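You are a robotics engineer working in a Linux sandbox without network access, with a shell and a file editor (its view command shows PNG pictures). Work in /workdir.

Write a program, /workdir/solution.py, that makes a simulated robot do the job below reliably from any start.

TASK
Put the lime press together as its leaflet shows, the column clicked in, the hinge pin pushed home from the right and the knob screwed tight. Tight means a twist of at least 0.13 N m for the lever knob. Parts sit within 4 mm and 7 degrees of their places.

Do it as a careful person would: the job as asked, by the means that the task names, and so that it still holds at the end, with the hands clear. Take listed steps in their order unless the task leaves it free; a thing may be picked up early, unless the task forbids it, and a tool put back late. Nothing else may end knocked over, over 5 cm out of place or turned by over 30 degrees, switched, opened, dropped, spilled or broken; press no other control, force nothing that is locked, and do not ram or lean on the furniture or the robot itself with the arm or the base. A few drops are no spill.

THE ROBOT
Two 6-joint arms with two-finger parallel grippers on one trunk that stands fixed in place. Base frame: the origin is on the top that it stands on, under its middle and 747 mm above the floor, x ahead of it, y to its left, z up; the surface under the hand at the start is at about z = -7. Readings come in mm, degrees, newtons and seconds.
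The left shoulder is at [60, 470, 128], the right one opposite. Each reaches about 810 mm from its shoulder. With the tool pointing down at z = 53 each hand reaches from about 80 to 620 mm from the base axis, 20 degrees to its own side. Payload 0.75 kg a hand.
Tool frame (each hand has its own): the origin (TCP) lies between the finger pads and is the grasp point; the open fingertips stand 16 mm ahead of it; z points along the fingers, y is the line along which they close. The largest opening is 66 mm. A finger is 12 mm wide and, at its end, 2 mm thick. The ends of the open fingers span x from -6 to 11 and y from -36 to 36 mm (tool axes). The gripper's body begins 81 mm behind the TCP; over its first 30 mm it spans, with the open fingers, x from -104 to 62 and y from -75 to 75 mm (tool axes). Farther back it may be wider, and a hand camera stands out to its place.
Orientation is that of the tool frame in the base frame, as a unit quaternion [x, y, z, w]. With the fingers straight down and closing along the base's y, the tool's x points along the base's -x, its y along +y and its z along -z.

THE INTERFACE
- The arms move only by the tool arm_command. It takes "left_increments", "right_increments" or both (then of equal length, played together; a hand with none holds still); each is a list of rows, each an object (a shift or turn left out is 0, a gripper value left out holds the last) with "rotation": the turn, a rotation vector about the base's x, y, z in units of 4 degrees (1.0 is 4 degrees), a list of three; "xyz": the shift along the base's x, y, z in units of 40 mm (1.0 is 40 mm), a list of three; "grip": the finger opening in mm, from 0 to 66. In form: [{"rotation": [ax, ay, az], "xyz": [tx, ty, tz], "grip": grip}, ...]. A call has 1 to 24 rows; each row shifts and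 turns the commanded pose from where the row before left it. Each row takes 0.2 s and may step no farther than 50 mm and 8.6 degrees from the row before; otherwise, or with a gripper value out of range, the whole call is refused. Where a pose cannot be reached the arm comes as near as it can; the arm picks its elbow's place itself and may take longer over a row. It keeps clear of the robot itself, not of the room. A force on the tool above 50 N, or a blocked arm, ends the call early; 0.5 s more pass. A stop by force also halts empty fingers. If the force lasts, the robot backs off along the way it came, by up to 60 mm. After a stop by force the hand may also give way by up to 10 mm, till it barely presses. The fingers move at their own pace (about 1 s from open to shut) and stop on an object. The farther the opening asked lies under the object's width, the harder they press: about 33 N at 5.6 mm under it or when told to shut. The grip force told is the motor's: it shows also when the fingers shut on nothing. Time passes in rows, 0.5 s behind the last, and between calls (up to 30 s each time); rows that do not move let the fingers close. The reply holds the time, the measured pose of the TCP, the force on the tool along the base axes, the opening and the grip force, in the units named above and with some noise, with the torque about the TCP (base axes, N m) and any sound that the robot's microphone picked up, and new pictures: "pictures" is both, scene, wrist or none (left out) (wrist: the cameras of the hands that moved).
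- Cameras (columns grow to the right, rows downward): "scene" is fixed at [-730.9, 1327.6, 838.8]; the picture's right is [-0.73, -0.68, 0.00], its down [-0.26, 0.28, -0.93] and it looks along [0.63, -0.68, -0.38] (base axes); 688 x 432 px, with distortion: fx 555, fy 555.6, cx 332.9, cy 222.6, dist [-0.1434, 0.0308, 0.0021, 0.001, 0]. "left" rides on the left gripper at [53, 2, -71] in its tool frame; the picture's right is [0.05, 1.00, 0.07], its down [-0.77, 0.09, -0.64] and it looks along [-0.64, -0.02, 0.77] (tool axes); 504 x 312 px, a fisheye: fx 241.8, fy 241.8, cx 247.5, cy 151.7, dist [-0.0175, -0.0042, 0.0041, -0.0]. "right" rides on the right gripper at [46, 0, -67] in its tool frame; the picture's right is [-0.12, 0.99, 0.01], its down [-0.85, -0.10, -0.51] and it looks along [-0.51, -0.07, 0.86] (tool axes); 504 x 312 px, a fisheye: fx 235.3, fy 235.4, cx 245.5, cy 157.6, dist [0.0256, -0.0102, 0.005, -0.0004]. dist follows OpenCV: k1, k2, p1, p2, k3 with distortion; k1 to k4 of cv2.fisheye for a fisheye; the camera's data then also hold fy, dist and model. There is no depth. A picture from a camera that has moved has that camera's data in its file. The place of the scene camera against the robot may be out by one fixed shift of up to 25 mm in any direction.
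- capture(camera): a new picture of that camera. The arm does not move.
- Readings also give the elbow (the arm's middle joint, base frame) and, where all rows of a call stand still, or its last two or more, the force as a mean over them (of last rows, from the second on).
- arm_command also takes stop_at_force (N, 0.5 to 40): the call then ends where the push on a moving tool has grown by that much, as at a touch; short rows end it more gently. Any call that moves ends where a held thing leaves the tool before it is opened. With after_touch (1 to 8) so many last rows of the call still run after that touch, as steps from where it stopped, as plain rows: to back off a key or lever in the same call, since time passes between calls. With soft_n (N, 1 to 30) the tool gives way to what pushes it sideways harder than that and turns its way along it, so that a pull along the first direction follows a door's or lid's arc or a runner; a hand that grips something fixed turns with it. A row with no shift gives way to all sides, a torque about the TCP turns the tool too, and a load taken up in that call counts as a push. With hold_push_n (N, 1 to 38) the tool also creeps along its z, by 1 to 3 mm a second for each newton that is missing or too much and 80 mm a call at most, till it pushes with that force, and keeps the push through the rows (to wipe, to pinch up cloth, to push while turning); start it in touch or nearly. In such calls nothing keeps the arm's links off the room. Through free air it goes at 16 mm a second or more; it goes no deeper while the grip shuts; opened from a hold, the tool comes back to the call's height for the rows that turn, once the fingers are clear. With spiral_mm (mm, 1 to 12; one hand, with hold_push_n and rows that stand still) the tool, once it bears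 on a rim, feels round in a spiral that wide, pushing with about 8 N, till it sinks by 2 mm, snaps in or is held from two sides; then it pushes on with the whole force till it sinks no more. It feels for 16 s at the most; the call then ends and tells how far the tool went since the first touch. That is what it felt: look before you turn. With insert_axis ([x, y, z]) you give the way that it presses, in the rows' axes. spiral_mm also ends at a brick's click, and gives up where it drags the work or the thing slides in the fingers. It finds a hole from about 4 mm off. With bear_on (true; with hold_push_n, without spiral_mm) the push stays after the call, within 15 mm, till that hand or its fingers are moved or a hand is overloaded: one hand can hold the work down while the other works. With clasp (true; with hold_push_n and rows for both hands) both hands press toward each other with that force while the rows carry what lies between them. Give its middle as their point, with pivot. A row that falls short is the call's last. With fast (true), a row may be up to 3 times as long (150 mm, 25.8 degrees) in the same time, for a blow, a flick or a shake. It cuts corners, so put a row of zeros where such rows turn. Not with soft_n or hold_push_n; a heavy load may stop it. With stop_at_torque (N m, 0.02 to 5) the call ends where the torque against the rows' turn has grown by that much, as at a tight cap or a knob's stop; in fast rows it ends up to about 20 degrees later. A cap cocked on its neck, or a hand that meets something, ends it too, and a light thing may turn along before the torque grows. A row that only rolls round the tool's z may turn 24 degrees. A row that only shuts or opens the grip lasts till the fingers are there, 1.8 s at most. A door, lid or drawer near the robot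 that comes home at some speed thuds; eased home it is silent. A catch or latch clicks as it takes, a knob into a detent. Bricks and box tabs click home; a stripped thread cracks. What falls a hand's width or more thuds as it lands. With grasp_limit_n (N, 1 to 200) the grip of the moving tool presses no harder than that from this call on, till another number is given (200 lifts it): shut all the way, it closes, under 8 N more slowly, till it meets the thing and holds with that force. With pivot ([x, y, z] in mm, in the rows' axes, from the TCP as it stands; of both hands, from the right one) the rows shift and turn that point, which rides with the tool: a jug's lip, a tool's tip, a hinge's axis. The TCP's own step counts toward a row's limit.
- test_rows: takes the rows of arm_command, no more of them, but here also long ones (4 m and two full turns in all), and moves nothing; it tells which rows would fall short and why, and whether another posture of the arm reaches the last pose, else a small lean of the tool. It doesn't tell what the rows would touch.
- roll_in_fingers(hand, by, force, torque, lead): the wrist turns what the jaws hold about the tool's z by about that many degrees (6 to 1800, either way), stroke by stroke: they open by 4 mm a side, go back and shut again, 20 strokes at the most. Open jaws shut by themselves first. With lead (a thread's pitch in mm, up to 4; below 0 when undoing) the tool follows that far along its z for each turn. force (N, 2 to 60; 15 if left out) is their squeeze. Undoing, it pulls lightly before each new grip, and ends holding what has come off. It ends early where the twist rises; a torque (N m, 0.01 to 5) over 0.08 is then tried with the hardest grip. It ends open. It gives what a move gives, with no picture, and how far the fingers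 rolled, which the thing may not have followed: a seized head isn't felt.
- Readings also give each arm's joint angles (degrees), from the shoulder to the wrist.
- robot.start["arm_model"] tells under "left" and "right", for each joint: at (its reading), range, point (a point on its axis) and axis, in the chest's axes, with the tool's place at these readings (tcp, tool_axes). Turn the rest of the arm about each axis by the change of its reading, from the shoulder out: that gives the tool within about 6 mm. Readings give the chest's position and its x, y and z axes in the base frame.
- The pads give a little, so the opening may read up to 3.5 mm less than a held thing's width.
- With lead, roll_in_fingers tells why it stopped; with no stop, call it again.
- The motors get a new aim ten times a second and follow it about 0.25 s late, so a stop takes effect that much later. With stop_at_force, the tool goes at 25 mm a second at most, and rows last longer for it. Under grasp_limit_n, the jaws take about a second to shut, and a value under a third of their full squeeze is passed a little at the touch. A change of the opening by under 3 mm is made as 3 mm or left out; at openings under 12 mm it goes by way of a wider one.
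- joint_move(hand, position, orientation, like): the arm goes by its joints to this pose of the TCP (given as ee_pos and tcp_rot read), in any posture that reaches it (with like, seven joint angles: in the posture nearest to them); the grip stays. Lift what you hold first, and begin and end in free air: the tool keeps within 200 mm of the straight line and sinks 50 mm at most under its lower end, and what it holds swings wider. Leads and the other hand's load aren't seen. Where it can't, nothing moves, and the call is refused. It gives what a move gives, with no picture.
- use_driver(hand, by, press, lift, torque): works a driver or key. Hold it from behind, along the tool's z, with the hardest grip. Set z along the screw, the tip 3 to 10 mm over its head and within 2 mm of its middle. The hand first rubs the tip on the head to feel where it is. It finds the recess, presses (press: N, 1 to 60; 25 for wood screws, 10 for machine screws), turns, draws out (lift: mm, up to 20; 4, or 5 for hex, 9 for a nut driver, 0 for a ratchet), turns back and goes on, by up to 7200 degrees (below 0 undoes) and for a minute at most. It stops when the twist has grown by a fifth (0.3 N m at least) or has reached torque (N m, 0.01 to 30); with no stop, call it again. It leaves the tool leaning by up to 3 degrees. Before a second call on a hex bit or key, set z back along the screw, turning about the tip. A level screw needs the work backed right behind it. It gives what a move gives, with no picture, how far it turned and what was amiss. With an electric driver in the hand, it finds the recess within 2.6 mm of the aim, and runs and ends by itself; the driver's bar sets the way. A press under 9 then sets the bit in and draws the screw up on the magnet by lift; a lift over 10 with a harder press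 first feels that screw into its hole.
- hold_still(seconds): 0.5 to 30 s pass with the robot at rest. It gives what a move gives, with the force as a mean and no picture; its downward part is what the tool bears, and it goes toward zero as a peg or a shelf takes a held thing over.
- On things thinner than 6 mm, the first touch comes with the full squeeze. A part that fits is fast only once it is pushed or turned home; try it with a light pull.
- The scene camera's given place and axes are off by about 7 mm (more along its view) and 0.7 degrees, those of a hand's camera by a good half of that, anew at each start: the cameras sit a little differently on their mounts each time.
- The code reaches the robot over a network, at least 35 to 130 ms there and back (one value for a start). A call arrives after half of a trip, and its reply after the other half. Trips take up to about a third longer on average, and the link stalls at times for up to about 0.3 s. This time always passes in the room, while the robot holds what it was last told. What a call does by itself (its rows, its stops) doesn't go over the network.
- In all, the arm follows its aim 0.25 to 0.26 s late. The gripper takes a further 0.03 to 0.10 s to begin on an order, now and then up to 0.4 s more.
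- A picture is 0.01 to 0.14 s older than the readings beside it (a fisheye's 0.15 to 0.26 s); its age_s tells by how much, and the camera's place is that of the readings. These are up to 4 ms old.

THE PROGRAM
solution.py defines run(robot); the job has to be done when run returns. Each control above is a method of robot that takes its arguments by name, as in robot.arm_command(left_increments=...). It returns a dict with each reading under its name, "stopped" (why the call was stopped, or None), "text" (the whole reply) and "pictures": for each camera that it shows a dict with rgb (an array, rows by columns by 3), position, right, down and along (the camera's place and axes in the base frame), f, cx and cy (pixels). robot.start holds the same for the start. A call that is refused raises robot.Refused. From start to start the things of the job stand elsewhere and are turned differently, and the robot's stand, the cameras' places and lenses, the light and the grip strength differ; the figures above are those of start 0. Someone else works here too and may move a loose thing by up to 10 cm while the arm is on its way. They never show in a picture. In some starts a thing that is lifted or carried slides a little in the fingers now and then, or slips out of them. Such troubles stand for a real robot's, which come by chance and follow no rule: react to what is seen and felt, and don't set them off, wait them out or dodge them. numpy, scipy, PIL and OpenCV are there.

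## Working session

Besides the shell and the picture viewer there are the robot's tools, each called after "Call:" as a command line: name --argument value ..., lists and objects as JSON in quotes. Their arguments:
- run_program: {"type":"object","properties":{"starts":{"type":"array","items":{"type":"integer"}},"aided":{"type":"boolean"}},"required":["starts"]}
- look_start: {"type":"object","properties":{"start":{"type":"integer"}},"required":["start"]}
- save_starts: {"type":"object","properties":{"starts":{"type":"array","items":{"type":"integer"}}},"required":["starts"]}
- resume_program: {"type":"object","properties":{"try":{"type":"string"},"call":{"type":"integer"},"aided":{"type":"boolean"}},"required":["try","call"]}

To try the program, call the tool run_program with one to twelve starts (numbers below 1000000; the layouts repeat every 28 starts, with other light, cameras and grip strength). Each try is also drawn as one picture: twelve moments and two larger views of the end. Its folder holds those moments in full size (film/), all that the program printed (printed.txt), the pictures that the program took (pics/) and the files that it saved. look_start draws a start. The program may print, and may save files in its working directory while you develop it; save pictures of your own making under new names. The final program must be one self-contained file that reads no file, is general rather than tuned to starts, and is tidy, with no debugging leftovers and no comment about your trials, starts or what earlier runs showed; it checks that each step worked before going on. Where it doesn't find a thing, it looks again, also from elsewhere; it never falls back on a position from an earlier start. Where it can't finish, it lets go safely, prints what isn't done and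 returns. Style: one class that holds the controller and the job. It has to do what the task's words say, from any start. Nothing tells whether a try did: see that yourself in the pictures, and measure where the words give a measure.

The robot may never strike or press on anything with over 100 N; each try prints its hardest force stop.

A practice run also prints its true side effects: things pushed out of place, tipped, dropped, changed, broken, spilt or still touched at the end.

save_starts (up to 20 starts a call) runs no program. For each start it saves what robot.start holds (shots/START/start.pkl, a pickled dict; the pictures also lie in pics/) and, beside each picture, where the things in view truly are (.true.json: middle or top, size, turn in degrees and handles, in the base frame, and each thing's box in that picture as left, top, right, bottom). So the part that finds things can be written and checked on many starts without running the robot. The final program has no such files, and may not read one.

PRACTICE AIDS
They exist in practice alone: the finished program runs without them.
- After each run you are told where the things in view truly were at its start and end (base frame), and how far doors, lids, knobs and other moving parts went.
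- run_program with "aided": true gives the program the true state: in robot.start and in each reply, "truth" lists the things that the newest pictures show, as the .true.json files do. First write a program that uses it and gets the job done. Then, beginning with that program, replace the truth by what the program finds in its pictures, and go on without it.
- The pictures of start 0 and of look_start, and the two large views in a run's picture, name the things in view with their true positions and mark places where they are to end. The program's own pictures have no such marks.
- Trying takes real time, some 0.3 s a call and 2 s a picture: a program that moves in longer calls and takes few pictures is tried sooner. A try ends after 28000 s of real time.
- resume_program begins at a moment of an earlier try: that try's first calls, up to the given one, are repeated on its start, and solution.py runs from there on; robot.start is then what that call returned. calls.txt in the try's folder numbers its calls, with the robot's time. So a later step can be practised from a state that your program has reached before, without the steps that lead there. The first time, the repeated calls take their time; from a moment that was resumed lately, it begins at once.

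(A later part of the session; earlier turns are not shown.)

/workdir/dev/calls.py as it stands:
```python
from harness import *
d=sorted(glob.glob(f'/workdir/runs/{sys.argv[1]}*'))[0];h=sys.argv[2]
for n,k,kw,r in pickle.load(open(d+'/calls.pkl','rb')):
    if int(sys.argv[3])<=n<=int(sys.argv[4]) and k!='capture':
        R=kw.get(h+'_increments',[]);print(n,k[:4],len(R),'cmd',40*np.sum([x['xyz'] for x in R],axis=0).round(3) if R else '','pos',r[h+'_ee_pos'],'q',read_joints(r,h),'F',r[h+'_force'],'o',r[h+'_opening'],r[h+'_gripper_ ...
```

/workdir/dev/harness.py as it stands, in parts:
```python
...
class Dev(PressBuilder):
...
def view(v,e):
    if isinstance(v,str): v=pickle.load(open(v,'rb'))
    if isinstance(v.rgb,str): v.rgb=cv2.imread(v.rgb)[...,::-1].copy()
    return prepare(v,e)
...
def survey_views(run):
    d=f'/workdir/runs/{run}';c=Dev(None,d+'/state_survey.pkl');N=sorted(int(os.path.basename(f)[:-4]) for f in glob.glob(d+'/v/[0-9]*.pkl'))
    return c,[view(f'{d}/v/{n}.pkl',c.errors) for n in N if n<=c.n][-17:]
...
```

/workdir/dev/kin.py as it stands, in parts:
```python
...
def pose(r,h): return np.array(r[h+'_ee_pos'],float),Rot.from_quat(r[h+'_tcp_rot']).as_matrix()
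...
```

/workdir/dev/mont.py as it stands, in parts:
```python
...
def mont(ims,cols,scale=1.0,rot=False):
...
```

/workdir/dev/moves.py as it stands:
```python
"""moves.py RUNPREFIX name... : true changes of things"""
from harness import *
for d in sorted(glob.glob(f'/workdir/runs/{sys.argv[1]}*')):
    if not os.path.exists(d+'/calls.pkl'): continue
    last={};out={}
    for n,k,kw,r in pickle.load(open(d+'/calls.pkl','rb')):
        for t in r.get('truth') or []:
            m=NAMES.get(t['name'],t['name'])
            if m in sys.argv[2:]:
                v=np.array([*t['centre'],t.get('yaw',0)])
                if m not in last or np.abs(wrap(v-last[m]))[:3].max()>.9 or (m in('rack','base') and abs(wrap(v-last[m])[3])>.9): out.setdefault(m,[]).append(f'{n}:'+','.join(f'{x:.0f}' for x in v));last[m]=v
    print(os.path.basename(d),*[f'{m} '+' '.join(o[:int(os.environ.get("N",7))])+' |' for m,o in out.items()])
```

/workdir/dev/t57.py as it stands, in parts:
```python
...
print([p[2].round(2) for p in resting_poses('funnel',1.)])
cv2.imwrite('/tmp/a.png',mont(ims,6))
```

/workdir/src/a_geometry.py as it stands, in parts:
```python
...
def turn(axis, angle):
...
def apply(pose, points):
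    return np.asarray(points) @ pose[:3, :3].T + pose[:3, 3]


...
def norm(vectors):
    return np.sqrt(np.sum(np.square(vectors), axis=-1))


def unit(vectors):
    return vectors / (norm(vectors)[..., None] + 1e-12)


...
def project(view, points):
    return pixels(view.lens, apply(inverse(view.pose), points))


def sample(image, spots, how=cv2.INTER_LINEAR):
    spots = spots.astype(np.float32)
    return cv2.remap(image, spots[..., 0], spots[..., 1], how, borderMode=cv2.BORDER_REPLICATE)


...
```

```bash
cd /workdir/dev; grep -n -i -B1 -A6 "leaflet" ../src/c_parts.py | head -40; ls ../runs/076_start175/film/; python - <<'E'
import cv2
im=cv2.imread('/workdir/runs/076_start175/film/11_1480s.png');print(im.shape)
E
ls ../shots | head -50 | tr '\n' ' '
```

```text
67-                 block(-19, -1, -30, -22, RACK_TOP, 19)],
68:        "leaflet": [moved(turn("y", -54), block(0, 330, -212, 212, -2, 0, tone=BRIGHT))],
69-    }
70-
71-
72-# ---------------------------------------------------------------- the robot's own shape
73-
74-# Pieces are given by two rectangles (x0, x1, y0, y1, z); a finger's y counts from its pad.
--
149-    shape.cells, shape.core = cells_of([box(*bound.ravel()) for bound in bounds]), bounds[0].mean(axis=1)
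150:    shape.cloud = cloud_of(shape.faces, 14 if name == "leaflet" else 5.5)
151-    return shape
152-
153-
154-def in_press(name, scale):
155-    return pose_of(scale * SEATS[name][:3, 3], SEATS[name][:3, :3]) if name in SEATS else np.eye(4)
156-
00_0s.png
01_42s.png
02_118s.png
03_168s.png
04_237s.png
05_336s.png
06_518s.png
07_715s.png
08_884s.png
09_1036s.png
10_1273s.png
11_1480s.png
(400, 640, 3)
0 1 10 11 12 13 14 15 16 17 18 19 2 20 21 22 23 24 25 26 27 28 29 3 4 5 56 57 6 7 8 9 
```

```bash
cd /workdir/dev; cat > t61.py <<'E'
from harness import *
ims=[]
for d in sorted(glob.glob('/workdir/runs/075_start*')):
    run=os.path.basename(d);c=Dev(None,d+'/state_survey.pkl');L=c.things['leaflet'].pose@turn('y',-54);s=c.scale
    W,H=500,390
    u,w=np.meshgrid(np.linspace(235,-235,W),np.linspace(350,-15,H))
    P=apply(L,np.stack([w,u,0*u],-1).reshape(-1,3));best=None
    for f in sorted(glob.glob(d+'/v/[0-9]*.pkl'),key=lambda f:int(os.path.basename(f)[:-4]))[:110]:
        v=view(f,c.errors);sub=P[::397];px=project(v,sub);ok=(sample(v.clear,px[None],cv2.INTER_NEAREST)[0]>0)&((sub-v.pose[:3,3])@v.pose[:3,2]>20)
        r=sub-v.pose[:3,3];sc=np.mean(ok)**3*np.mean(np.abs(unit(r)@L[:3,2])/norm(r))
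        if best is None or sc>best[0]: best=sc,v
    v=best[1];px=project(v,P).reshape(H,W,2).astype(np.float32);im=cv2.remap(v.rgb[...,::-1].copy(),px[...,0],px[...,1],cv2.INTER_CUBIC);cv2.putText(im,run[-3:],(4,14),0,.5,(0,0,255));ims.append(im)
cv2.imwrite('/tmp/a.png',mont(ims,4))
E
timeout 500 python t61.py
```

```text
(no output)
```

View /tmp/a.png

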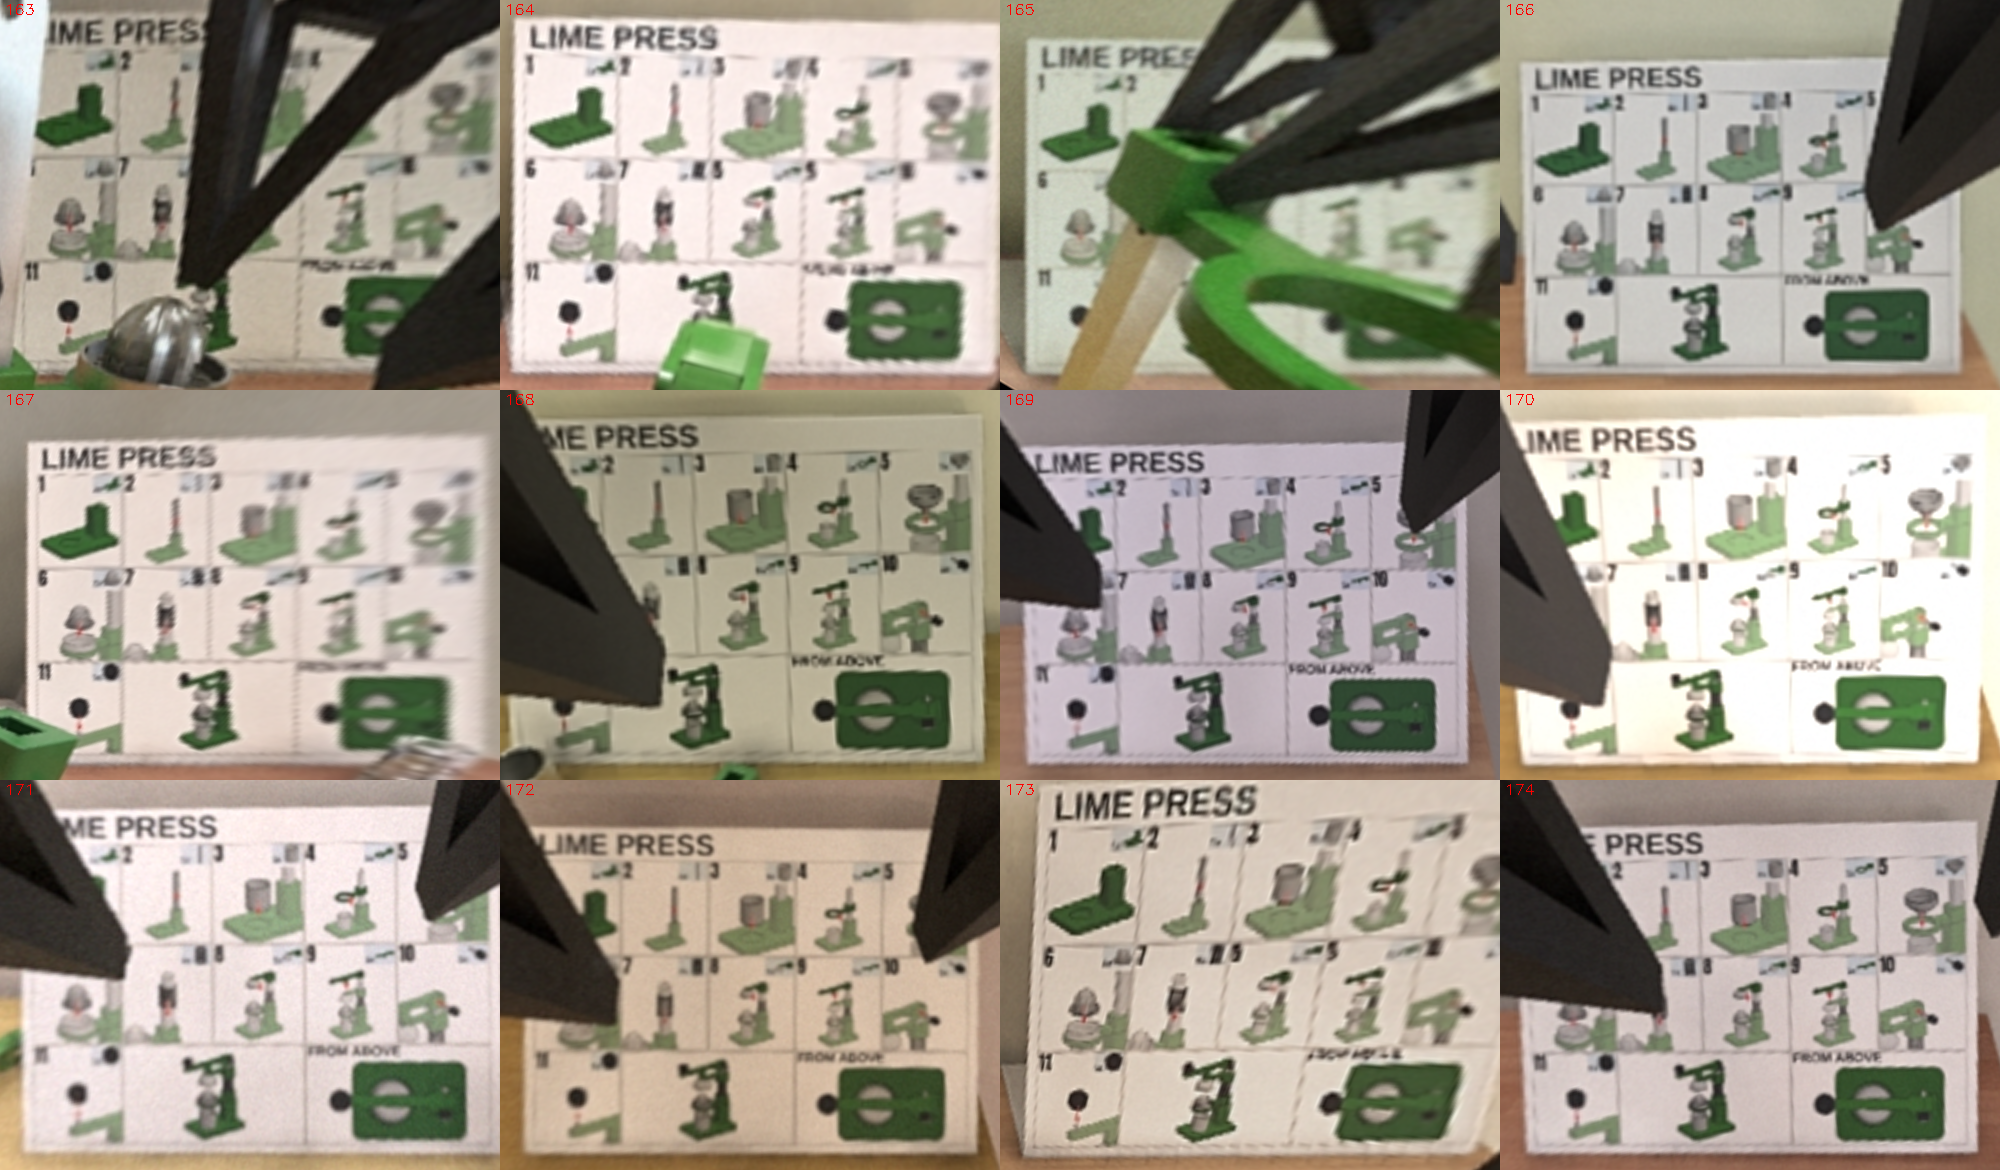

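```bash
cd /workdir; cat dev/whole.py; cp dev/whole.py solution.py; df -h /workdir | tail -1; du -sh runs
```

```text
import sys; sys.path.insert(0,'/workdir/dev')
from harness import *
def run(robot):
    c=Dev(robot);guarded(c,c.build)
/dev/vda        252G   17G   65G  21% /
16G	runs
```

Call:
run_program --starts '[187,188,189,190,191,192,193,194,195,196,197,198]' --aided true

```text
start 187: the program ran to its end; ended at 1685 s after 1270 calls; force stops 0; side effects: none; picture: runs/077_start187/film.png
truly, at the start (base frame, mm): lime press base middle [409.0, -95.0, 43.0], turned -100.0 degrees; steel juice cup middle [149.0, -292.0, 24.0], turned -12.0 degrees; funnel holder middle [444.0, -261.0, 11.0], turned -96.0 degrees; press funnel middle [381.0, 237.0, 17.0], turned 155.0 degrees; strainer cone middle [432.0, -499.0, 16.0], turned -89.0 degrees; return spring middle [291.0, -216.0, 21.0], turned 17.0 degrees; press head middle [415.0, -388.0, 14.0], turned -173.0 degrees; press lever middle [137.0, -124.0, 23.0], turned 12.0 degrees; hinge pin middle [325.0, 172.0, 17.0], turned -113.0 degrees; press column middle [416.0, 161.0, 97.0], turned 70.0 degrees; lever knob middle [213.0, -42.0, 13.0], turned -113.0 degrees; press parts rack middle [331.0, 147.0, 18.0], turned -110.0 degrees; lime press leaflet middle [640.0, -335.0, 138.0], turned -90.0 degrees; green clay cup middle [384.0, 390.0, 23.0], turned -31.0 degrees
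truly, at the end (base frame, mm): lime press base middle [274.0, -38.0, 43.0], turned -20.0 degrees; steel juice cup middle [265.0, -62.0, 36.0], turned -106.0 degrees; funnel holder middle [276.0, -33.0, 103.0], turned -19.0 degrees; press funnel middle [266.0, -63.0, 92.0], turned 151.0 degrees; strainer cone middle [266.0, -63.0, 120.0], turned -43.0 degrees; return spring middle [292.0, 13.0, 141.0], turned -61.0 degrees; press head middle [277.0, -31.0, 181.0], turned -19.0 degrees; press lever middle [266.0, -62.0, 224.0], turned -19.0 degrees; hinge pin middle [295.0, 11.0, 225.0], turned -20.0 degrees; press column middle [292.0, 13.0, 146.0], turned -19.0 degrees; lever knob middle [241.0, -137.0, 251.0], turned -96.0 degrees; yellow clay cup middle [284.0, 486.0, 23.0], turned -66.0 degrees; green clay cup middle [384.0, 390.0, 23.0], turned -31.0 degrees; blue clay cup middle [391.0, 510.0, 23.0], turned -35.0 degrees; press parts rack middle [330.0, 149.0, 18.0], turned -110.0 degrees

start 188: the program ran to its end; ended at 1512 s after 1137 calls; force stops 0; side effects: none; picture: runs/077_start188/film.png
truly, at the start (base frame, mm): lime press base middle [415.0, -71.0, 42.0], turned -95.0 degrees; steel juice cup middle [149.0, 55.0, 24.0], turned -110.0 degrees; funnel holder middle [387.0, -261.0, 13.0], turned -94.0 degrees; press funnel middle [322.0, 202.0, 19.0], turned -85.0 degrees; strainer cone middle [126.0, -105.0, 17.0], turned 54.0 degrees; return spring middle [306.0, -377.0, 21.0], turned -64.0 degrees; press head middle [466.0, -398.0, 16.0], turned -177.0 degrees; press lever middle [539.0, 57.0, 24.0], turned -95.0 degrees; hinge pin middle [356.0, 123.0, 19.0], turned 85.0 degrees; press column middle [417.0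, 120.0, 91.0], turned 85.0 degrees; lever knob middle [260.0, -132.0, 14.0], turned -128.0 degrees; press parts rack middle [345.0, 87.0, 20.0], turned -95.0 degrees; lime press leaflet middle [628.0, -373.0, 128.0], turned -91.0 degrees; green clay cup middle [346.0, 354.0, 25.0], turned -124.0 degrees; yellow clay cup middle [234.0, 402.0, 25.0], turned -36.0 degrees
truly, at the end (base frame, mm): lime press base middle [282.0, -71.0, 42.0], turned -112.0 degrees; steel juice cup middle [259.0, -62.0, 35.0], turned -103.0 degrees; funnel holder middle [286.0, -72.0, 97.0], turned -112.0 degrees; press funnel middle [259.0, -61.0, 87.0], turned -93.0 degrees; strainer cone middle [259.0, -61.0, 113.0], turned 75.0 degrees; return spring middle [327.0, -89.0, 132.0], turned -68.0 degrees; press head middle [289.0, -74.0, 169.0], turned -112.0 degrees; press lever middle [261.0, -63.0, 208.0], turned -111.0 degrees; hinge pin middle [326.0, -92.0, 209.0], turned -111.0 degrees; press column middle [328.0, -89.0, 137.0], turned 68.0 degrees; lever knob middle [193.0, -36.0, 232.0], turned -37.0 degrees; yellow clay cup middle [234.0, 402.0, 25.0], turned -36.0 degrees; green clay cup middle [346.0, 354.0, 25.0], turned -124.0 degrees; lime press leaflet middle [628.0, -373.0, 128.0], turned -91.0 degrees

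start 189: the program ran to its end; ended at 1639 s after 1264 calls; force stops 0; side effects: none; picture: runs/077_start189/film.png
truly, at the start (base frame, mm): lime press base middle [433.0, -16.0, 39.0], turned 179.0 degrees; steel juice cup middle [413.0, -384.0, 22.0], turned -111.0 degrees; funnel holder middle [421.0, -170.0, 10.0], turned -67.0 degrees; press funnel middle [213.0, -70.0, 16.0], turned 35.0 degrees; strainer cone middle [263.0, -157.0, 15.0], turned -64.0 degrees; return spring middle [204.0, -227.0, 19.0], turned -13.0 degrees; press head middle [373.0, -294.0, 13.0], turned 92.0 degrees; press lever middle [555.0, 118.0, 21.0], turned 179.0 degrees; hinge pin middle [358.0, 288.0, 6.0], turned -126.0 degrees; press column middle [358.0, 195.0, 86.0], turned 94.0 degrees; lever knob middle [306.0, 26.0, 12.0], turned -178.0 degrees; press parts rack middle [295.0, 152.0, 17.0], turned -86.0 degrees; lime press leaflet middle [605.0, -311.0, 124.0], turned -90.0 degrees; green clay cup middle [339.0, 489.0, 23.0], turned -145.0 degrees
truly, at the end (base frame, mm): lime press base middle [373.0, -84.0, 39.0], turned 3.0 degrees; steel juice cup middle [375.0, -107.0, 32.0], turned -61.0 degrees; funnel holder middle [373.0, -80.0, 92.0], turned 3.0 degrees; press funnel middle [374.0, -109.0, 82.0], turned 83.0 degrees; strainer cone middle [373.0, -110.0, 107.0], turned -44.0 degrees; return spring middle [370.0, -37.0, 126.0], turned -71.0 degrees; press head middle [372.0, -77.0, 161.0], turned 3.0 degrees; press lever middle [373.0, -105.0, 199.0], turned 2.0 degrees; hinge pin middle [373.0, -36.0, 200.0], turned 3.0 degrees; press column middle [370.0, -37.0, 130.0], turned 3.0 degrees; lever knob middle [376.0, -176.0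, 223.0], turned -36.0 degrees; green clay cup middle [339.0, 489.0, 23.0], turned -145.0 degrees; blue clay cup middle [331.0, 582.0, 23.0], turned -48.0 degrees; yellow clay cup middle [210.0, 599.0, 23.0], turned -87.0 degrees; press parts rack middle [295.0, 152.0, 17.0], turned -86.0 degrees; lime press leaflet middle [605.0, -311.0, 124.0], turned -90.0 degrees

start 190: the program ran to its end; ended at 1379 s after 1109 calls; force stops 1, the hardest at 50 N; side effects: none; picture: runs/077_start190/film.png
truly, at the start (base frame, mm): lime press base middle [394.0, -57.0, 38.0], turned -77.0 degrees; steel juice cup middle [295.0, -164.0, 19.0], turned -8.0 degrees; funnel holder middle [457.0, -214.0, 7.0], turned -114.0 degrees; press funnel middle [351.0, 218.0, 24.0], turned -85.0 degrees; strainer cone middle [232.0, -396.0, 12.0], turned -178.0 degrees; return spring middle [163.0, -201.0, 16.0], turned 19.0 degrees; press head middle [330.0, -358.0, 10.0], turned -171.0 degrees; press lever middle [569.0, 5.0, 19.0], turned 28.0 degrees; hinge pin middle [406.0, 302.0, 3.0], turned -166.0 degrees; press column middle [414.0, 221.0, 89.0], turned 101.0 degrees; lever knob middle [255.0, -20.0, 9.0], turned -18.0 degrees; press parts rack middle [352.0, 167.0, 14.0], turned -79.0 degrees; lime press leaflet middle [671.0, -304.0, 120.0], turned -83.0 degrees; green clay cup middle [357.0, 448.0, 22.0], turned -53.0 degrees
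truly, at the end (base frame, mm): lime press base middle [280.0, -18.0, 38.0], turned 10.0 degrees; steel juice cup middle [285.0, -43.0, 31.0], turned -27.0 degrees; funnel holder middle [280.0, -13.0, 94.0], turned 10.0 degrees; press funnel middle [285.0, -41.0, 84.0], turned -139.0 degrees; strainer cone middle [285.0, -41.0, 111.0], turned 137.0 degrees; return spring middle [272.0, 32.0, 131.0], turned 29.0 degrees; press head middle [279.0, -10.0, 169.0], turned 10.0 degrees; press lever middle [284.0, -40.0, 210.0], turned 10.0 degrees; hinge pin middle [275.0, 33.0, 211.0], turned 10.0 degrees; press column middle [271.0, 32.0, 136.0], turned 10.0 degrees; lever knob middle [297.0, -115.0, 235.0], turned 93.0 degrees; green clay cup middle [357.0, 448.0, 22.0], turned -53.0 degrees; yellow clay cup middle [228.0, 515.0, 22.0], turned -45.0 degrees; blue clay cup middle [350.0, 600.0, 22.0], turned -117.0 degrees; press parts rack middle [351.0, 168.0, 14.0], turned -79.0 degrees

start 191: the program ran to its end; ended at 1541 s after 1118 calls; force stops 0; side effects: none; picture: runs/077_start191/film.png
truly, at the start (base frame, mm): lime press base middle [392.0, -20.0, 41.0], turned -89.0 degrees; steel juice cup middle [533.0, 54.0, 24.0], turned -52.0 degrees; funnel holder middle [416.0, -189.0, 12.0], turned 42.0 degrees; press funnel middle [388.0, 268.0, 18.0], turned 139.0 degrees; strainer cone middle [158.0, -31.0, 17.0], turned 25.0 degrees; return spring middle [277.0, -183.0, 21.0], turned -107.0 degrees; press head middle [410.0, -319.0, 15.0], turned -91.0 degrees; press lever middle [325.0, 120.0, 33.0], turned 125.0 degrees; hinge pin middle [357.0, 342.0, 8.0], turned -147.0 degrees; press column middle [431.0, 198.0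, 90.0], turned -89.0 degrees; lever knob middle [196.0, -95.0, 14.0], turned -90.0 degrees; press parts rack middle [360.0, 163.0, 19.0], turned -93.0 degrees; lime press leaflet middle [650.0, -271.0, 139.0], turned -91.0 degrees; green clay cup middle [309.0, 440.0, 24.0], turned -32.0 degrees
truly, at the end (base frame, mm): lime press base middle [331.0, -47.0, 41.0], turned -29.0 degrees; steel juice cup middle [320.0, -69.0, 35.0], turned -25.0 degrees; funnel holder middle [334.0, -43.0, 96.0], turned -29.0 degrees; press funnel middle [321.0, -69.0, 86.0], turned 96.0 degrees; strainer cone middle [321.0, -69.0, 113.0], turned -37.0 degrees; return spring middle [356.0, -4.0, 131.0], turned -135.0 degrees; press head middle [336.0, -41.0, 167.0], turned -29.0 degrees; press lever middle [325.0, -68.0, 206.0], turned -26.0 degrees; hinge pin middle [358.0, -6.0, 207.0], turned -28.0 degrees; press column middle [355.0, -5.0, 136.0], turned 151.0 degrees; lever knob middle [293.0, -134.0, 231.0], turned 80.0 degrees; green clay cup middle [309.0, 440.0, 24.0], turned -32.0 degrees; yellow clay cup middle [214.0, 498.0, 24.0], turned -63.0 degrees; blue clay cup middle [436.0, 557.0, 24.0], turned -141.0 degrees; press parts rack middle [360.0, 164.0, 19.0], turned -93.0 degrees

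start 192: the program ran to its end; ended at 1669 s after 1235 calls; force stops 0; side effects: none; picture: runs/077_start192/film.png
truly, at the start (base frame, mm): lime press base middle [348.0, -49.0, 42.0], turned 96.0 degrees; steel juice cup middle [271.0, -420.0, 25.0], turned 28.0 degrees; funnel holder middle [161.0, -101.0, 13.0], turned 2.0 degrees; press funnel middle [469.0, 269.0, 19.0], turned -94.0 degrees; strainer cone middle [278.0, -271.0, 17.0], turned 148.0 degrees; return spring middle [327.0, -172.0, 22.0], turned 45.0 degrees; press head middle [468.0, -234.0, 16.0], turned -55.0 degrees; press lever middle [516.0, 130.0, 24.0], turned -96.0 degrees; hinge pin middle [168.0, 258.0, 9.0], turned 55.0 degrees; press column middle [389.0, 193.0, 92.0], turned 93.0 degrees; lever knob middle [152.0, 73.0, 14.0], turned 43.0 degrees; press parts rack middle [322.0, 150.0, 20.0], turned -87.0 degrees; green clay cup middle [272.0, 466.0, 25.0], turned -99.0 degrees; lime press leaflet middle [665.0, -265.0, 143.0], turned -88.0 degrees
truly, at the end (base frame, mm): lime press base middle [194.0, -46.0, 42.0], turned -117.0 degrees; steel juice cup middle [172.0, -34.0, 36.0], turned 75.0 degrees; funnel holder middle [198.0, -49.0, 98.0], turned -117.0 degrees; press funnel middle [172.0, -36.0, 88.0], turned -163.0 degrees; strainer cone middle [172.0, -36.0, 114.0], turned 164.0 degrees; return spring middle [238.0, -70.0, 133.0], turned 106.0 degrees; press head middle [200.0, -50.0, 170.0], turned -117.0 degrees; press lever middle [173.0, -37.0, 210.0], turned -117.0 degrees; hinge pin middle [237.0, -72.0, 211.0], turned -117.0 degrees; press column middle [238.0, -69.0, 138.0], turned 63.0 degrees; lever knob middle [107.0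, -4.0, 236.0], turned 105.0 degrees; green clay cup middle [272.0, 466.0, 25.0], turned -99.0 degrees; blue clay cup middle [381.0, 521.0, 25.0], turned -60.0 degrees; yellow clay cup middle [269.0, 563.0, 25.0], turned -43.0 degrees; press parts rack middle [322.0, 151.0, 20.0], turned -86.0 degrees

start 193: the program ran to its end; ended at 1508 s after 1164 calls; force stops 0; side effects: none; picture: runs/077_start193/film.png
truly, at the start (base frame, mm): lime press base middle [311.0, -87.0, 43.0], turned -96.0 degrees; steel juice cup middle [491.0, -57.0, 24.0], turned -1.0 degrees; funnel holder middle [381.0, -320.0, 11.0], turned -77.0 degrees; press funnel middle [517.0, 57.0, 18.0], turned 176.0 degrees; strainer cone middle [223.0, -244.0, 16.0], turned -92.0 degrees; return spring middle [282.0, -446.0, 21.0], turned 70.0 degrees; press head middle [192.0, -361.0, 15.0], turned -168.0 degrees; press lever middle [150.0, 104.0, 24.0], turned -168.0 degrees; hinge pin middle [330.0, 76.0, 18.0], turned 126.0 degrees; press column middle [464.0, 137.0, 96.0], turned 88.0 degrees; lever knob middle [147.0, -120.0, 13.0], turned 88.0 degrees; blue clay cup middle [392.0, 446.0, 26.0], turned -134.0 degrees; green clay cup middle [355.0, 370.0, 26.0], turned -94.0 degrees; yellow clay cup middle [262.0, 496.0, 26.0], turned -81.0 degrees; deck rest middle [361.0, 719.0, 3.0], turned -89.0 degrees; tasting carrier leaflet middle [620.0, 682.0, 135.0], turned -90.0 degrees
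truly, at the end (base frame, mm): lime press base middle [286.0, -103.0, 43.0], turned 20.0 degrees; steel juice cup middle [295.0, -127.0, 36.0], turned 15.0 degrees; funnel holder middle [284.0, -98.0, 103.0], turned 20.0 degrees; press funnel middle [295.0, -127.0, 92.0], turned -149.0 degrees; strainer cone middle [294.0, -127.0, 120.0], turned -44.0 degrees; return spring middle [268.0, -53.0, 140.0], turned 77.0 degrees; press head middle [284.0, -96.0, 180.0], turned 20.0 degrees; press lever middle [292.0, -126.0, 222.0], turned 18.0 degrees; hinge pin middle [271.0, -52.0, 223.0], turned 19.0 degrees; press column middle [268.0, -53.0, 145.0], turned 20.0 degrees; lever knob middle [317.0, -200.0, 249.0], turned -70.0 degrees; green clay cup middle [355.0, 370.0, 26.0], turned -94.0 degrees; yellow clay cup middle [262.0, 496.0, 26.0], turned -81.0 degrees; blue clay cup middle [392.0, 446.0, 26.0], turned -134.0 degrees; lime press leaflet middle [603.0, -359.0, 135.0], turned -87.0 degrees

start 194: the program ran to its end; ended at 1679 s after 1371 calls; force stops 0; side effects: none; picture: runs/077_start194/film.png
truly, at the start (base frame, mm): lime press base middle [430.0, -197.0, 36.0], turned -58.0 degrees; steel juice cup middle [263.0, -315.0, 18.0], turned -11.0 degrees; funnel holder middle [626.0, -44.0, 6.0], turned -37.0 degrees; press funnel middle [442.0, 184.0, 12.0], turned -65.0 degrees; strainer cone middle [200.0, -524.0, 11.0], turned 155.0 degrees; return spring middle [276.0, -482.0, 15.0], turned -148.0 degrees; press head middle [453.0, -400.0, 9.0], turned 36.0 degrees; press lever middle [331.0, -45.0, 17.0], turned 111.0 degrees; hinge pin middle [301.0, 111.0, 12.0], turned -90.0 degrees; press column middle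 [333.0, 98.0, 88.0], turned 92.0 degrees; lever knob middle [224.0, -137.0, 7.0], turned -61.0 degrees; blue clay cup middle [337.0, 480.0, 18.0], turned -128.0 degrees; yellow clay cup middle [279.0, 371.0, 18.0], turned -25.0 degrees; green clay cup middle [358.0, 313.0, 18.0], turned -45.0 degrees; tasting carrier leaflet middle [580.0, 668.0, 121.0], turned -84.0 degrees; deck rest middle [334.0, 692.0, -2.0], turned -100.0 degrees
truly, at the end (base frame, mm): lime press base middle [207.0, -159.0, 36.0], turned -136.0 degrees; steel juice cup middle [190.0, -140.0, 29.0], turned -81.0 degrees; funnel holder middle [211.0, -162.0, 94.0], turned -136.0 degrees; press funnel middle [190.0, -141.0, 83.0], turned -132.0 degrees; strainer cone middle [190.0, -140.0, 111.0], turned -81.0 degrees; return spring middle [243.0, -196.0, 130.0], turned 74.0 degrees; press head middle [212.0, -164.0, 168.0], turned -135.0 degrees; press lever middle [191.0, -142.0, 209.0], turned -135.0 degrees; hinge pin middle [240.0, -198.0, 210.0], turned -135.0 degrees; press column middle [243.0, -196.0, 135.0], turned 45.0 degrees; lever knob middle [137.0, -88.0, 235.0], turned -12.0 degrees; yellow clay cup middle [279.0, 371.0, 18.0], turned -25.0 degrees; blue clay cup middle [337.0, 480.0, 18.0], turned -128.0 degrees; green clay cup middle [358.0, 313.0, 18.0], turned -45.0 degrees

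start 195: the program ran to its end; ended at 1591 s after 1250 calls; force stops 0; side effects: none; picture: runs/077_start195/film.png
truly, at the start (base frame, mm): lime press base middle [394.0, 10.0, 44.0], turned -158.0 degrees; steel juice cup middle [103.0, -45.0, 25.0], turned -52.0 degrees; funnel holder middle [436.0, -165.0, 13.0], turned -77.0 degrees; press funnel middle [526.0, 78.0, 19.0], turned -34.0 degrees; strainer cone middle [218.0, -24.0, 17.0], turned 49.0 degrees; return spring middle [533.0, -278.0, 22.0], turned 171.0 degrees; press head middle [280.0, -280.0, 16.0], turned 35.0 degrees; press lever middle [418.0, 220.0, 35.0], turned -104.0 degrees; hinge pin middle [299.0, 330.0, 8.0], turned -100.0 degrees; press column middle [414.0, 262.0, 95.0], turned 87.0 degrees; lever knob middle [132.0, 48.0, 14.0], turned 45.0 degrees; press parts rack middle [340.0, 225.0, 20.0], turned -93.0 degrees; green clay cup middle [293.0, 451.0, 25.0], turned -41.0 degrees; lime press leaflet middle [669.0, -213.0, 130.0], turned -85.0 degrees
truly, at the end (base frame, mm): lime press base middle [253.0, -2.0, 44.0], turned 5.0 degrees; steel juice cup middle [255.0, -27.0, 36.0], turned -109.0 degrees; funnel holder middle [252.0, 3.0, 101.0], turned 5.0 degrees; press funnel middle [256.0, -28.0, 90.0], turned 6.0 degrees; strainer cone middle [256.0, -28.0, 118.0], turned 12.0 degrees; return spring middle [249.0, 49.0, 138.0], turned -138.0 degrees; press head middle [252.0, 6.0, 176.0], turned 5.0 degrees; press lever middle [255.0, -25.0, 217.0], turned 5.0 degrees; hinge pin middle [251.0, 50.0, 218.0], turned 4.0 degrees; press column middle [248.0, 50.0, 143.0], turned 5.0 degrees; lever knob middle [262.0, -101.0, 244.0], turned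 81.0 degrees; green clay cup middle [293.0, 451.0, 25.0], turned -41.0 degrees; yellow clay cup middle [242.0, 578.0, 25.0], turned -81.0 degrees; press parts rack middle [340.0, 223.0, 20.0], turned -92.0 degrees; blue clay cup middle [338.0, 621.0, 25.0], turned -83.0 degrees

start 196: the program ran to its end; ended at 1349 s after 1070 calls; force stops 0; side effects: none; picture: runs/077_start196/film.png
truly, at the start (base frame, mm): lime press base middle [247.0, -92.0, 38.0], turned -75.0 degrees; steel juice cup middle [512.0, -79.0, 19.0], turned 71.0 degrees; funnel holder middle [301.0, -384.0, 6.0], turned -107.0 degrees; press funnel middle [502.0, 65.0, 12.0], turned -128.0 degrees; strainer cone middle [376.0, -2.0, 11.0], turned -55.0 degrees; return spring middle [328.0, -288.0, 16.0], turned 102.0 degrees; press head middle [474.0, -242.0, 9.0], turned -104.0 degrees; press lever middle [638.0, 182.0, 18.0], turned 17.0 degrees; hinge pin middle [355.0, 202.0, 12.0], turned 65.0 degrees; press column middle [451.0, 203.0, 90.0], turned 75.0 degrees; lever knob middle [209.0, 163.0, 8.0], turned -103.0 degrees; press parts rack middle [369.0, 181.0, 13.0], turned -105.0 degrees; lime press leaflet middle [664.0, -245.0, 131.0], turned -89.0 degrees
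truly, at the end (base frame, mm): lime press base middle [162.0, -8.0, 38.0], turned -45.0 degrees; steel juice cup middle [144.0, -26.0, 30.0], turned 127.0 degrees; funnel holder middle [166.0, -5.0, 96.0], turned -44.0 degrees; press funnel middle [145.0, -26.0, 84.0], turned -119.0 degrees; strainer cone middle [145.0, -27.0, 112.0], turned -10.0 degrees; return spring middle [199.0, 29.0, 133.0], turned -137.0 degrees; press head middle [168.0, -3.0, 172.0], turned -45.0 degrees; press lever middle [146.0, -25.0, 214.0], turned -44.0 degrees; hinge pin middle [201.0, 26.0, 215.0], turned -44.0 degrees; press column middle [199.0, 29.0, 138.0], turned -45.0 degrees; lever knob middle [92.0, -81.0, 240.0], turned -67.0 degrees; green clay cup middle [352.0, 447.0, 18.0], turned -132.0 degrees; yellow clay cup middle [305.0, 555.0, 18.0], turned -98.0 degrees; blue clay cup middle [386.0, 574.0, 18.0], turned -68.0 degrees; press parts rack middle [369.0, 182.0, 13.0], turned -105.0 degrees

start 197: the program ran to its end; ended at 1333 s after 1067 calls; force stops 0; side effects: none; picture: runs/077_start197/film.png
truly, at the start (base frame, mm): lime press base middle [315.0, -7.0, 41.0], turned 84.0 degrees; steel juice cup middle [240.0, -180.0, 23.0], turned -42.0 degrees; funnel holder middle [376.0, -202.0, 12.0], turned -80.0 degrees; press funnel middle [477.0, 255.0, 18.0], turned 100.0 degrees; strainer cone middle [376.0, -429.0, 16.0], turned 165.0 degrees; return spring middle [155.0, -245.0, 21.0], turned 46.0 degrees; press head middle [161.0, -46.0, 15.0], turned -25.0 degrees; press lever middle [187.0, 170.0, 23.0], turned -127.0 degrees; hinge pin middle [327.0, 291.0, 8.0], turned -2.0 degrees; press column middle [499.0, 172.0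, 89.0], turned 84.0 degrees; lever knob middle [95.0, 77.0, 14.0], turned 129.0 degrees; press parts rack middle [427.0, 141.0, 19.0], turned -96.0 degrees; lime press leaflet middle [563.0, -352.0, 130.0], turned -98.0 degrees; green clay cup middle [333.0, 395.0, 27.0], turned -129.0 degrees
truly, at the end (base frame, mm): lime press base middle [216.0, -6.0, 41.0], turned 34.0 degrees; steel juice cup middle [230.0, -25.0, 34.0], turned -69.0 degrees; funnel holder middle [214.0, -3.0, 94.0], turned 34.0 degrees; press funnel middle [229.0, -25.0, 84.0], turned 63.0 degrees; strainer cone middle [230.0, -25.0, 110.0], turned -164.0 degrees; return spring middle [190.0, 34.0, 129.0], turned 141.0 degrees; press head middle [212.0, 0.0, 165.0], turned 34.0 degrees; press lever middle [229.0, -24.0, 203.0], turned 35.0 degrees; hinge pin middle [192.0, 36.0, 204.0], turned 35.0 degrees; press column middle [189.0, 34.0, 133.0], turned 34.0 degrees; lever knob middle [271.0, -82.0, 227.0], turned -16.0 degrees; green clay cup middle [333.0, 395.0, 27.0], turned -129.0 degrees; yellow clay cup middle [332.0, 499.0, 27.0], turned -133.0 degrees; blue clay cup middle [436.0, 483.0, 27.0], turned -43.0 degrees; lime press leaflet middle [563.0, -352.0, 130.0], turned -98.0 degrees

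start 198: the program ran to its end; ended at 1436 s after 1143 calls; force stops 0; side effects: none; picture: runs/077_start198/film.png
truly, at the start (base frame, mm): lime press base middle [458.0, -62.0, 36.0], turned -171.0 degrees; steel juice cup middle [477.0, -298.0, 17.0], turned 171.0 degrees; funnel holder middle [314.0, -238.0, 5.0], turned 133.0 degrees; press funnel middle [212.0, -43.0, 11.0], turned -8.0 degrees; strainer cone middle [318.0, -71.0, 10.0], turned -80.0 degrees; return spring middle [128.0, -104.0, 14.0], turned -162.0 degrees; press head middle [357.0, -426.0, 8.0], turned 175.0 degrees; press lever middle [533.0, 118.0, 17.0], turned 81.0 degrees; hinge pin middle [228.0, 41.0, 11.0], turned -22.0 degrees; press column middle [384.0, 158.0, 87.0], turned 98.0 degrees; lever knob middle [154.0, 71.0, 7.0], turned 145.0 degrees; blue clay cup middle [391.0, 480.0, 19.0], turned -42.0 degrees; deck rest middle [348.0, 751.0, -2.0], turned -69.0 degrees; tasting carrier leaflet middle [586.0, 743.0, 127.0], turned -85.0 degrees; yellow clay cup middle [220.0, 469.0, 19.0], turned -53.0 degrees; green clay cup middle [304.0, 358.0, 19.0], turned -85.0 degrees
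truly, at the end (base frame, mm): lime press base middle [348.0, -61.0, 36.0], turned 8.0 degrees; steel juice cup middle [352.0, -86.0, 29.0], turned -153.0 degrees; funnel holder middle [348.0, -56.0, 93.0], turned 8.0 degrees; press funnel middle [351.0, -85.0, 82.0], turned 8.0 degrees; strainer cone middle [352.0, -85.0, 109.0], turned -107.0 degrees; return spring middle [342.0, -11.0, 129.0], turned -133.0 degrees; press head middle [347.0, -53.0, 167.0], turned 8.0 degrees; press lever middle [350.0, -83.0, 208.0], turned 7.0 degrees; hinge pin middle [344.0, -10.0, 209.0], turned 6.0 degrees; press column middle [341.0, -10.0, 134.0], turned 8.0 degrees; lever knob middle [359.0, -159.0, 233.0], turned -71.0 degrees; green clay cup middle [304.0, 358.0, 19.0], turned -85.0 degrees; yellow clay cup middle [220.0, 469.0, 19.0], turned -53.0 degrees; blue clay cup middle [391.0, 480.0, 19.0], turned -42.0 degrees
```

```bash
cd /workdir/dev; cp solution_076.py ../solution.py; ./rt 077; grep -h -B6 -A6 "STOPPED.*force" ../runs/077_start190/log.txt | cut -c1-200; grep -h HEARD ../runs/077_*/log.txt | cut -d' ' -f2- | sed 's/[0-9.]\+/N/g' | sort | uniq -c
```

```text
187: 501  the cone isn't where it was.;1268 OK.;
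188: 1135 OK.;
189: 1000  the knob isn't where it was.;1262 OK.;
190: 130  the base doesn't slide.;1107 OK.;
191: 1116 OK.;
192: 1233 OK.;
193: 57  the base isn't where it was.;1162 OK.;
194: 1369 OK.;
195: 67  the fingers have missed the pin.;212  the base isn't where it was.;1248 OK.;
196: 1068 OK.;
197: 1065 OK.;
198: 744  the pin isn't where it was.;1141 OK.;
83 m1 knob s0.79/43 [ 0.2  1.7 -1.7  0.2 -0.  -0.1]
83 # grasp base right c0.8 [  -1.    0.   67. -179.    0.   16.]
== 83 call 83 t 147.3 cpu 76
86 m1 base s0.73/210 [-0.2  0.4  2.   0.  -0.1 -0. ]
92 adv -0.2 n5 [0.8 0.2 0.4] r0.0 F [1 2 2]
93 grip 36.7 33.2
130 STOPPED stopped in row 1 (right hand): the force on the tool passed its limit at 50 N (the readings are from after the stop); the commanded pose is now the measured one
130 !! Trying again, as the base doesn't slide.
== stock_130 call 130 t 190.9 cpu 77
144 m1 press s0.64/462 [-0.2  0.3  0.2 -0.4  0.2 -0.4]
site [272.87  33.61] -78.14 [] 6 14.61
145 # grasp base left c0.0 [  2.   0.  67.   0. 180.   0.]
== 145 call 145 t 237.0 cpu 94
     12 HEARD snap
```

```bash
cd /workdir/dev; python calls.py 077_start190 right 93 131 | cut -c1-150 | sed 's/  */ /g'; python moves.py 077_start190 base rack
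```

```text
93 arm_ 3 cmd [0. 0. 0.] pos [446.3, -48.8, 59.8] q [49.63 44.01 54.68 -6.41 74.67 38.93] F [1.7, 0.9, 6.5] o 36.7 33.2 
94 arm_ 2 cmd [4.48 4.68 2.56] pos [448.3, -46.9, 60.0] q [49.32 45.17 52.43 -5.54 76.13 35.98] F [-12.2, -12.3, 0.3] o 36.7 32.8 
95 arm_ 2 cmd [2.28 4. 0. ] pos [450.6, -43.9, 59.7] q [49.17 45.91 51.1 -5.02 76.39 32.41] F [-12.0, -13.5, 2.9] o 36.7 32.9 
96 arm_ 2 cmd [1.68 3.72 0.16] pos [452.6, -41.3, 59.6] q [49.02 46.2 50.6 -4.51 75.9 29.08] F [-11.5, -11.6, 0.3] o 36.7 32.9 
97 arm_ 2 cmd [0.32 3.48 0. ] pos [454.3, -37.5, 59.3] q [48.95 46.82 49.52 -3.93 75.78 24.01] F [-10.1, -10.9, 1.3] o 36.9 33.1 
98 arm_ 2 cmd [-5.64 5.52 9.96] pos [453.8, -34.4, 59.3] q [49.08 46.71 49.77 -3.64 74.98 20.11] F [2.5, 2.8, -5.2] o 37.0 33.3 
99 arm_ 1 cmd [-5.2 1.8 0.08] pos [453.1, -34.4, 59.1] q [49.09 46.21 50.79 -3.52 74.06 19.19] F [8.1, 8.8, 1.8] o 36.9 33.3 
100 arm_ 1 cmd [-3.08 3.36 7.04] pos [448.4, -31.1, 58.9] q [49.53 46.2 50.82 -3.16 74.2 15.39] F [8.8, 7.3, -1.3] o 37.0 32.9 
101 arm_ 1 cmd [-5.28 2.04 0.24] pos [448.4, -31.2, 58.9] q [49.53 45.97 51.28 -3.2 73.78 15.4 ] F [15.1, 13.3, -2.4] o 37.0 32.9 
102 arm_ 1 cmd [-3.8 3.72 7.12] pos [445.1, -30.1, 59.0] q [49.75 45.52 52.08 -2.89 73.37 12.94] F [12.1, 12.2, -5.8] o 37.0 32.7 
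103 arm_ 1 cmd [-5.08 3.2 0.08] pos [435.7, -24.2, 58.7] q [50.64 45.17 52.75 -2.33 73.15 8.52] F [13.8, 11.2, -6.4] o 37.0 32.7 
104 arm_ 1 cmd [-4.88 3.48 0.2 ] pos [435.6, -24.2, 58.7] q [50.64 45.04 53.02 -2.3 72.88 8.4 ] F [15.4, 11.2, -6.6] o 37.0 33.3 
105 arm_ 1 cmd [-4.8 3.6 0.88] pos [432.5, -21.7, 58.6] q [50.93 44.97 53.16 -2.02 72.77 6.8 ] F [12.5, 10.2, -8.7] o 37.0 32.9 
106 arm_ 1 cmd [-5.6 2.56 0.08] pos [422.5, -16.3, 58.9] q [51.93 44.93 53.1 -1.69 73.46 3.49] F [8.3, 7.9, -10.1] o 37.0 32.7 
107 arm_ 1 cmd [-4.48 4.04 0.36] pos [422.3, -16.3, 58.9] q [51.93 44.93 53.11 -1.66 73.49 3.43] F [7.7, 3.6, -9.7] o 36.9 33.1 
108 arm_ 1 cmd [-4.44 4.08 0.72] pos [419.5, -13.9, 58.7] q [52.06 44.84 53.32 -0.91 73.2 1.29] F [11.4, 8.5, -7.2] o 37.0 33.4 
109 arm_ 1 cmd [-3.52 3.36 1.36] pos [407.7, -5.9, 58.8] q [53.39 44.88 53.2 -0.69 73.57 -1.36] F [0.0, -5.5, -16.6] o 36.9 32.8 
110 arm_ 2 cmd [-5.88 1.44 -1.24] pos [403.8, -3.9, 58.8] q [53.61 44.26 54.4 -0.06 72.53 -2.49] F [12.3, 11.2, -6.9] o 36.9 32.8 
111 arm_ 2 cmd [-3.68 0.76 0.28] pos [396.3, 0.8, 58.7] q [54. 44.16 54.6 1.4 72.5 -8. ] F [9.5, 10.7, -10.4] o 37.0 33.4 
112 arm_ 2 cmd [-2.96 -1.92 0.2 ] pos [392.2, 0.8, 58.5] q [ 54.12 43.58 55.71 2.03 72.02 -11.29] F [10.8, 13.3, -7.3] o 36.9 32.9 
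113 arm_ 2 cmd [-6.36 1.16 -0. ] pos [386.1, 0.7, 58.4] q [ 54.32 43.18 56.43 2.89 72.32 -15.98] F [9.7, 11.3, -7.5] o 37.0 33.2 
114 arm_ 2 cmd [-4. 4.72 -8.92] pos [375.5, 7.6, 58.9] q [ 55.3 43.16 56.39 3.75 72.47 -21.86] F [2.4, 2.6, -10.1] o 37.0 32.4 
115 arm_ 2 cmd [-4.6 3.92 0.2 ] pos [368.9, 11.4, 59.9] q [ 55.98 43.25 56.02 4. 73.02 -24.69] F [-7.7, -10.4, -16.0] o 37.0 33.1 
116 arm_ 1 cmd [-4.68 3.84 -0.04] pos [365.9, 11.9, 58.9] q [ 56.22 43.78 55.17 4.09 74.28 -26.23] F [-7.0, -11.4, -14.5] o 36.9 33.1 
117 arm_ 1 cmd [-4.16 4.4 0.24] pos [362.8, 15.7, 58.5] q [ 56.53 44.08 54.72 4.53 74.29 -28.87] F [-10.2, -13.6, -13.4] o 36.9 32.7 
118 arm_ 1 cmd [-4.32 4.24 0.48] pos [356.9, 20.3, 59.2] q [ 57.26 44.41 53.97 4.58 74.85 -31.15] F [-5.7, -9.0, -12.3] o 36.9 32.8 
119 arm_ 1 cmd [-5.16 3.04 9.84] pos [354.3, 22.5, 58.7] q [ 57.53 44.41 54.08 4.79 74.55 -32.1 ] F [5.6, 3.7, -9.5] o 36.9 33.1 
120 arm_ 1 cmd [-4.52 1.6 1.72] pos [354.4, 22.4, 58.6] q [ 57.5 44.34 54.23 4.83 74.4 -32.17] F [9.6, 9.4, -4.5] o 36.9 32.8 
121 arm_ 1 cmd [-4.16 2.64 4.56] pos [354.3, 22.4, 58.6] q [ 57.5 44.21 54.48 4.88 74.16 -32.19] F [11.8, 11.6, -3.7] o 36.9 32.8 
122 arm_ 1 cmd [-3.96 2.96 5.92] pos [354.2, 22.7, 58.6] q [ 57.51 44.21 54.5 4.93 74.09 -32.28] F [11.7, 10.6, -6.8] o 36.9 32.7 
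123 arm_ 1 cmd [-4.48 1.32 0.72] pos [354.2, 22.7, 58.6] q [ 57.51 44.17 54.58 4.93 74.01 -32.28] F [14.7, 13.3, -5.8] o 36.9 32.8 
124 arm_ 1 cmd [-4.28 1.68 2.4 ] pos [354.3, 23.3, 58.5] q [ 57.5 44.1 54.76 5.03 73.67 -32.48] F [17.5, 16.8, -3.0] o 36.9 32.9 
125 arm_ 1 cmd [-3.88 2.32 7.12] pos [350.8, 25.8, 58.5] q [ 57.88 44.04 54.91 5.2 73.36 -34.09] F [17.9, 18.4, -10.3] o 36.9 32.8 
126 arm_ 1 cmd [-6. 0.6 0.12] pos [346.5, 28.1, 58.5] q [ 58.37 43.66 55.63 5.19 72.64 -35.38] F [24.2, 28.1, -4.2] o 36.7 32.5 
127 arm_ 1 cmd [-4.68 -1.12 0.16] pos [346.5, 28.0, 58.5] q [ 58.37 43.62 55.71 5.19 72.61 -35.38] F [28.1, 34.2, -4.6] o 36.7 33.4 
128 arm_ 1 cmd [-4.44 0.04 4.2 ] pos [345.8, 27.9, 58.8] q [ 58.53 42.97 56.88 4.91 71.48 -35.2 ] F [31.3, 39.0, -4.6] o 36.7 33.0 
129 arm_ 1 cmd [-5.96 -0.76 -0.16] pos [344.4, 25.8, 58.3] q [ 58.54 42.6 57.62 4.9 71.39 -33.69] F [32.3, 37.3, -5.3] o 36.7 32.6 
130 arm_ 1 cmd [-6.64 -0.36 -0.08] pos [344.1, 25.9, 58.6] q [ 58.59 42.59 57.58 4.84 71.49 -33.69] F [3.6, 6.9, -1.1] o 36.7 33.2 stopped in row
131 arm_ 1 cmd [1.04 1.64 5.2 ] pos [344.1, 26.0, 58.6] q [ 58.58 42.6 57.57 4.89 71.48 -33.7 ] F [2.4, 3.1, -3.0] o 36.7 32.6 
077_start190 base 5:394,-57,38,-77 141:342,-21,38,1 180:280,-18,38,10 | rack 5:352,167,14,-79 195:351,168,14,-79 |
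```

```bash
cd /workdir/dev; H=22 ./lg 075_start174 50 175 | cut -c1-160; H=24 ./lg 077_start195 50 125 | cut -c1-160
```

```text
54 # grasp base right c0.0 [0 -2 66 127 127 0]
57 m1 base s0.70/233 [.6 .6 1.7 0 .7 0]
63 adv .8 n5 [-.5 .4 -.8] r0.2 F [0 0 2]
64 grip 41.8 32.9
82 STOPPED stopped in row 2 (right hand): the held thing left the tool; the commanded pose is now the measured one
82 !! Trying again, as the base has slipped out of the fingers.
92 m3NO press s0.18/397 [6.5 -2.3 .6 0 0 1.6]
119 m1 base s0.70/465 [.6 .1 .7 -.4 0 .2]
site [337.95 13.24] -84.84 [] 7 24.58
119 # grasp base right c0.4 [-1 0 66 -179 0 16]
122 m1 base s0.74/225 [.3 -.2 0 .2 .2 -.3]
127 adv .2 n4 [.2 -.4 -.2] r0.2 F [-1 -1 1]
128 grip 35.8 32.6
161 !! Trying again, as the base doesn't slide.
175 m3 press s0.53/426 [-3.7 -1.8 -6.8 -.4 -.2 -4.7]
site [331.4 24.32] -91.48 [] 1 19.78
54 # grasp pin left c3.2 [-3 0 19 0 -170 0]
57 m2 pin s0.60/47 [-.2 1.7 0 .3 -.1 -.4]
63 adv 4.1 n5 [-1.1 -.5 -4] r0.6 F [-4 4 16]
67 !! Trying again, as the fingers have missed the pin.
77 m1 press s0.74/421 [.5 -.5 1 -.1 -.1 -.3]
106 m2 pin s0.50/94 [-.5 .1 .2 -1.9 .3 -.8]
106 # grasp pin left c6.9 [-6 0 20 -177 0 31]
109 m2 pin s0.58/57 [.8 -1.1 -1.6 .6 -.1 -2.1]
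116 adv 1.5 n6 [-.5 -1.9 -1] r0.5 F [-3 10 13]
117 grip 17.0 29.7
120 m10 pin s0.59/56 [-1.3 .3 .5 -.2 .7 -.4]
124 m1 pin s0.72/58 [1.1 -.5 -2.3 0 -2.8 -.1]
```

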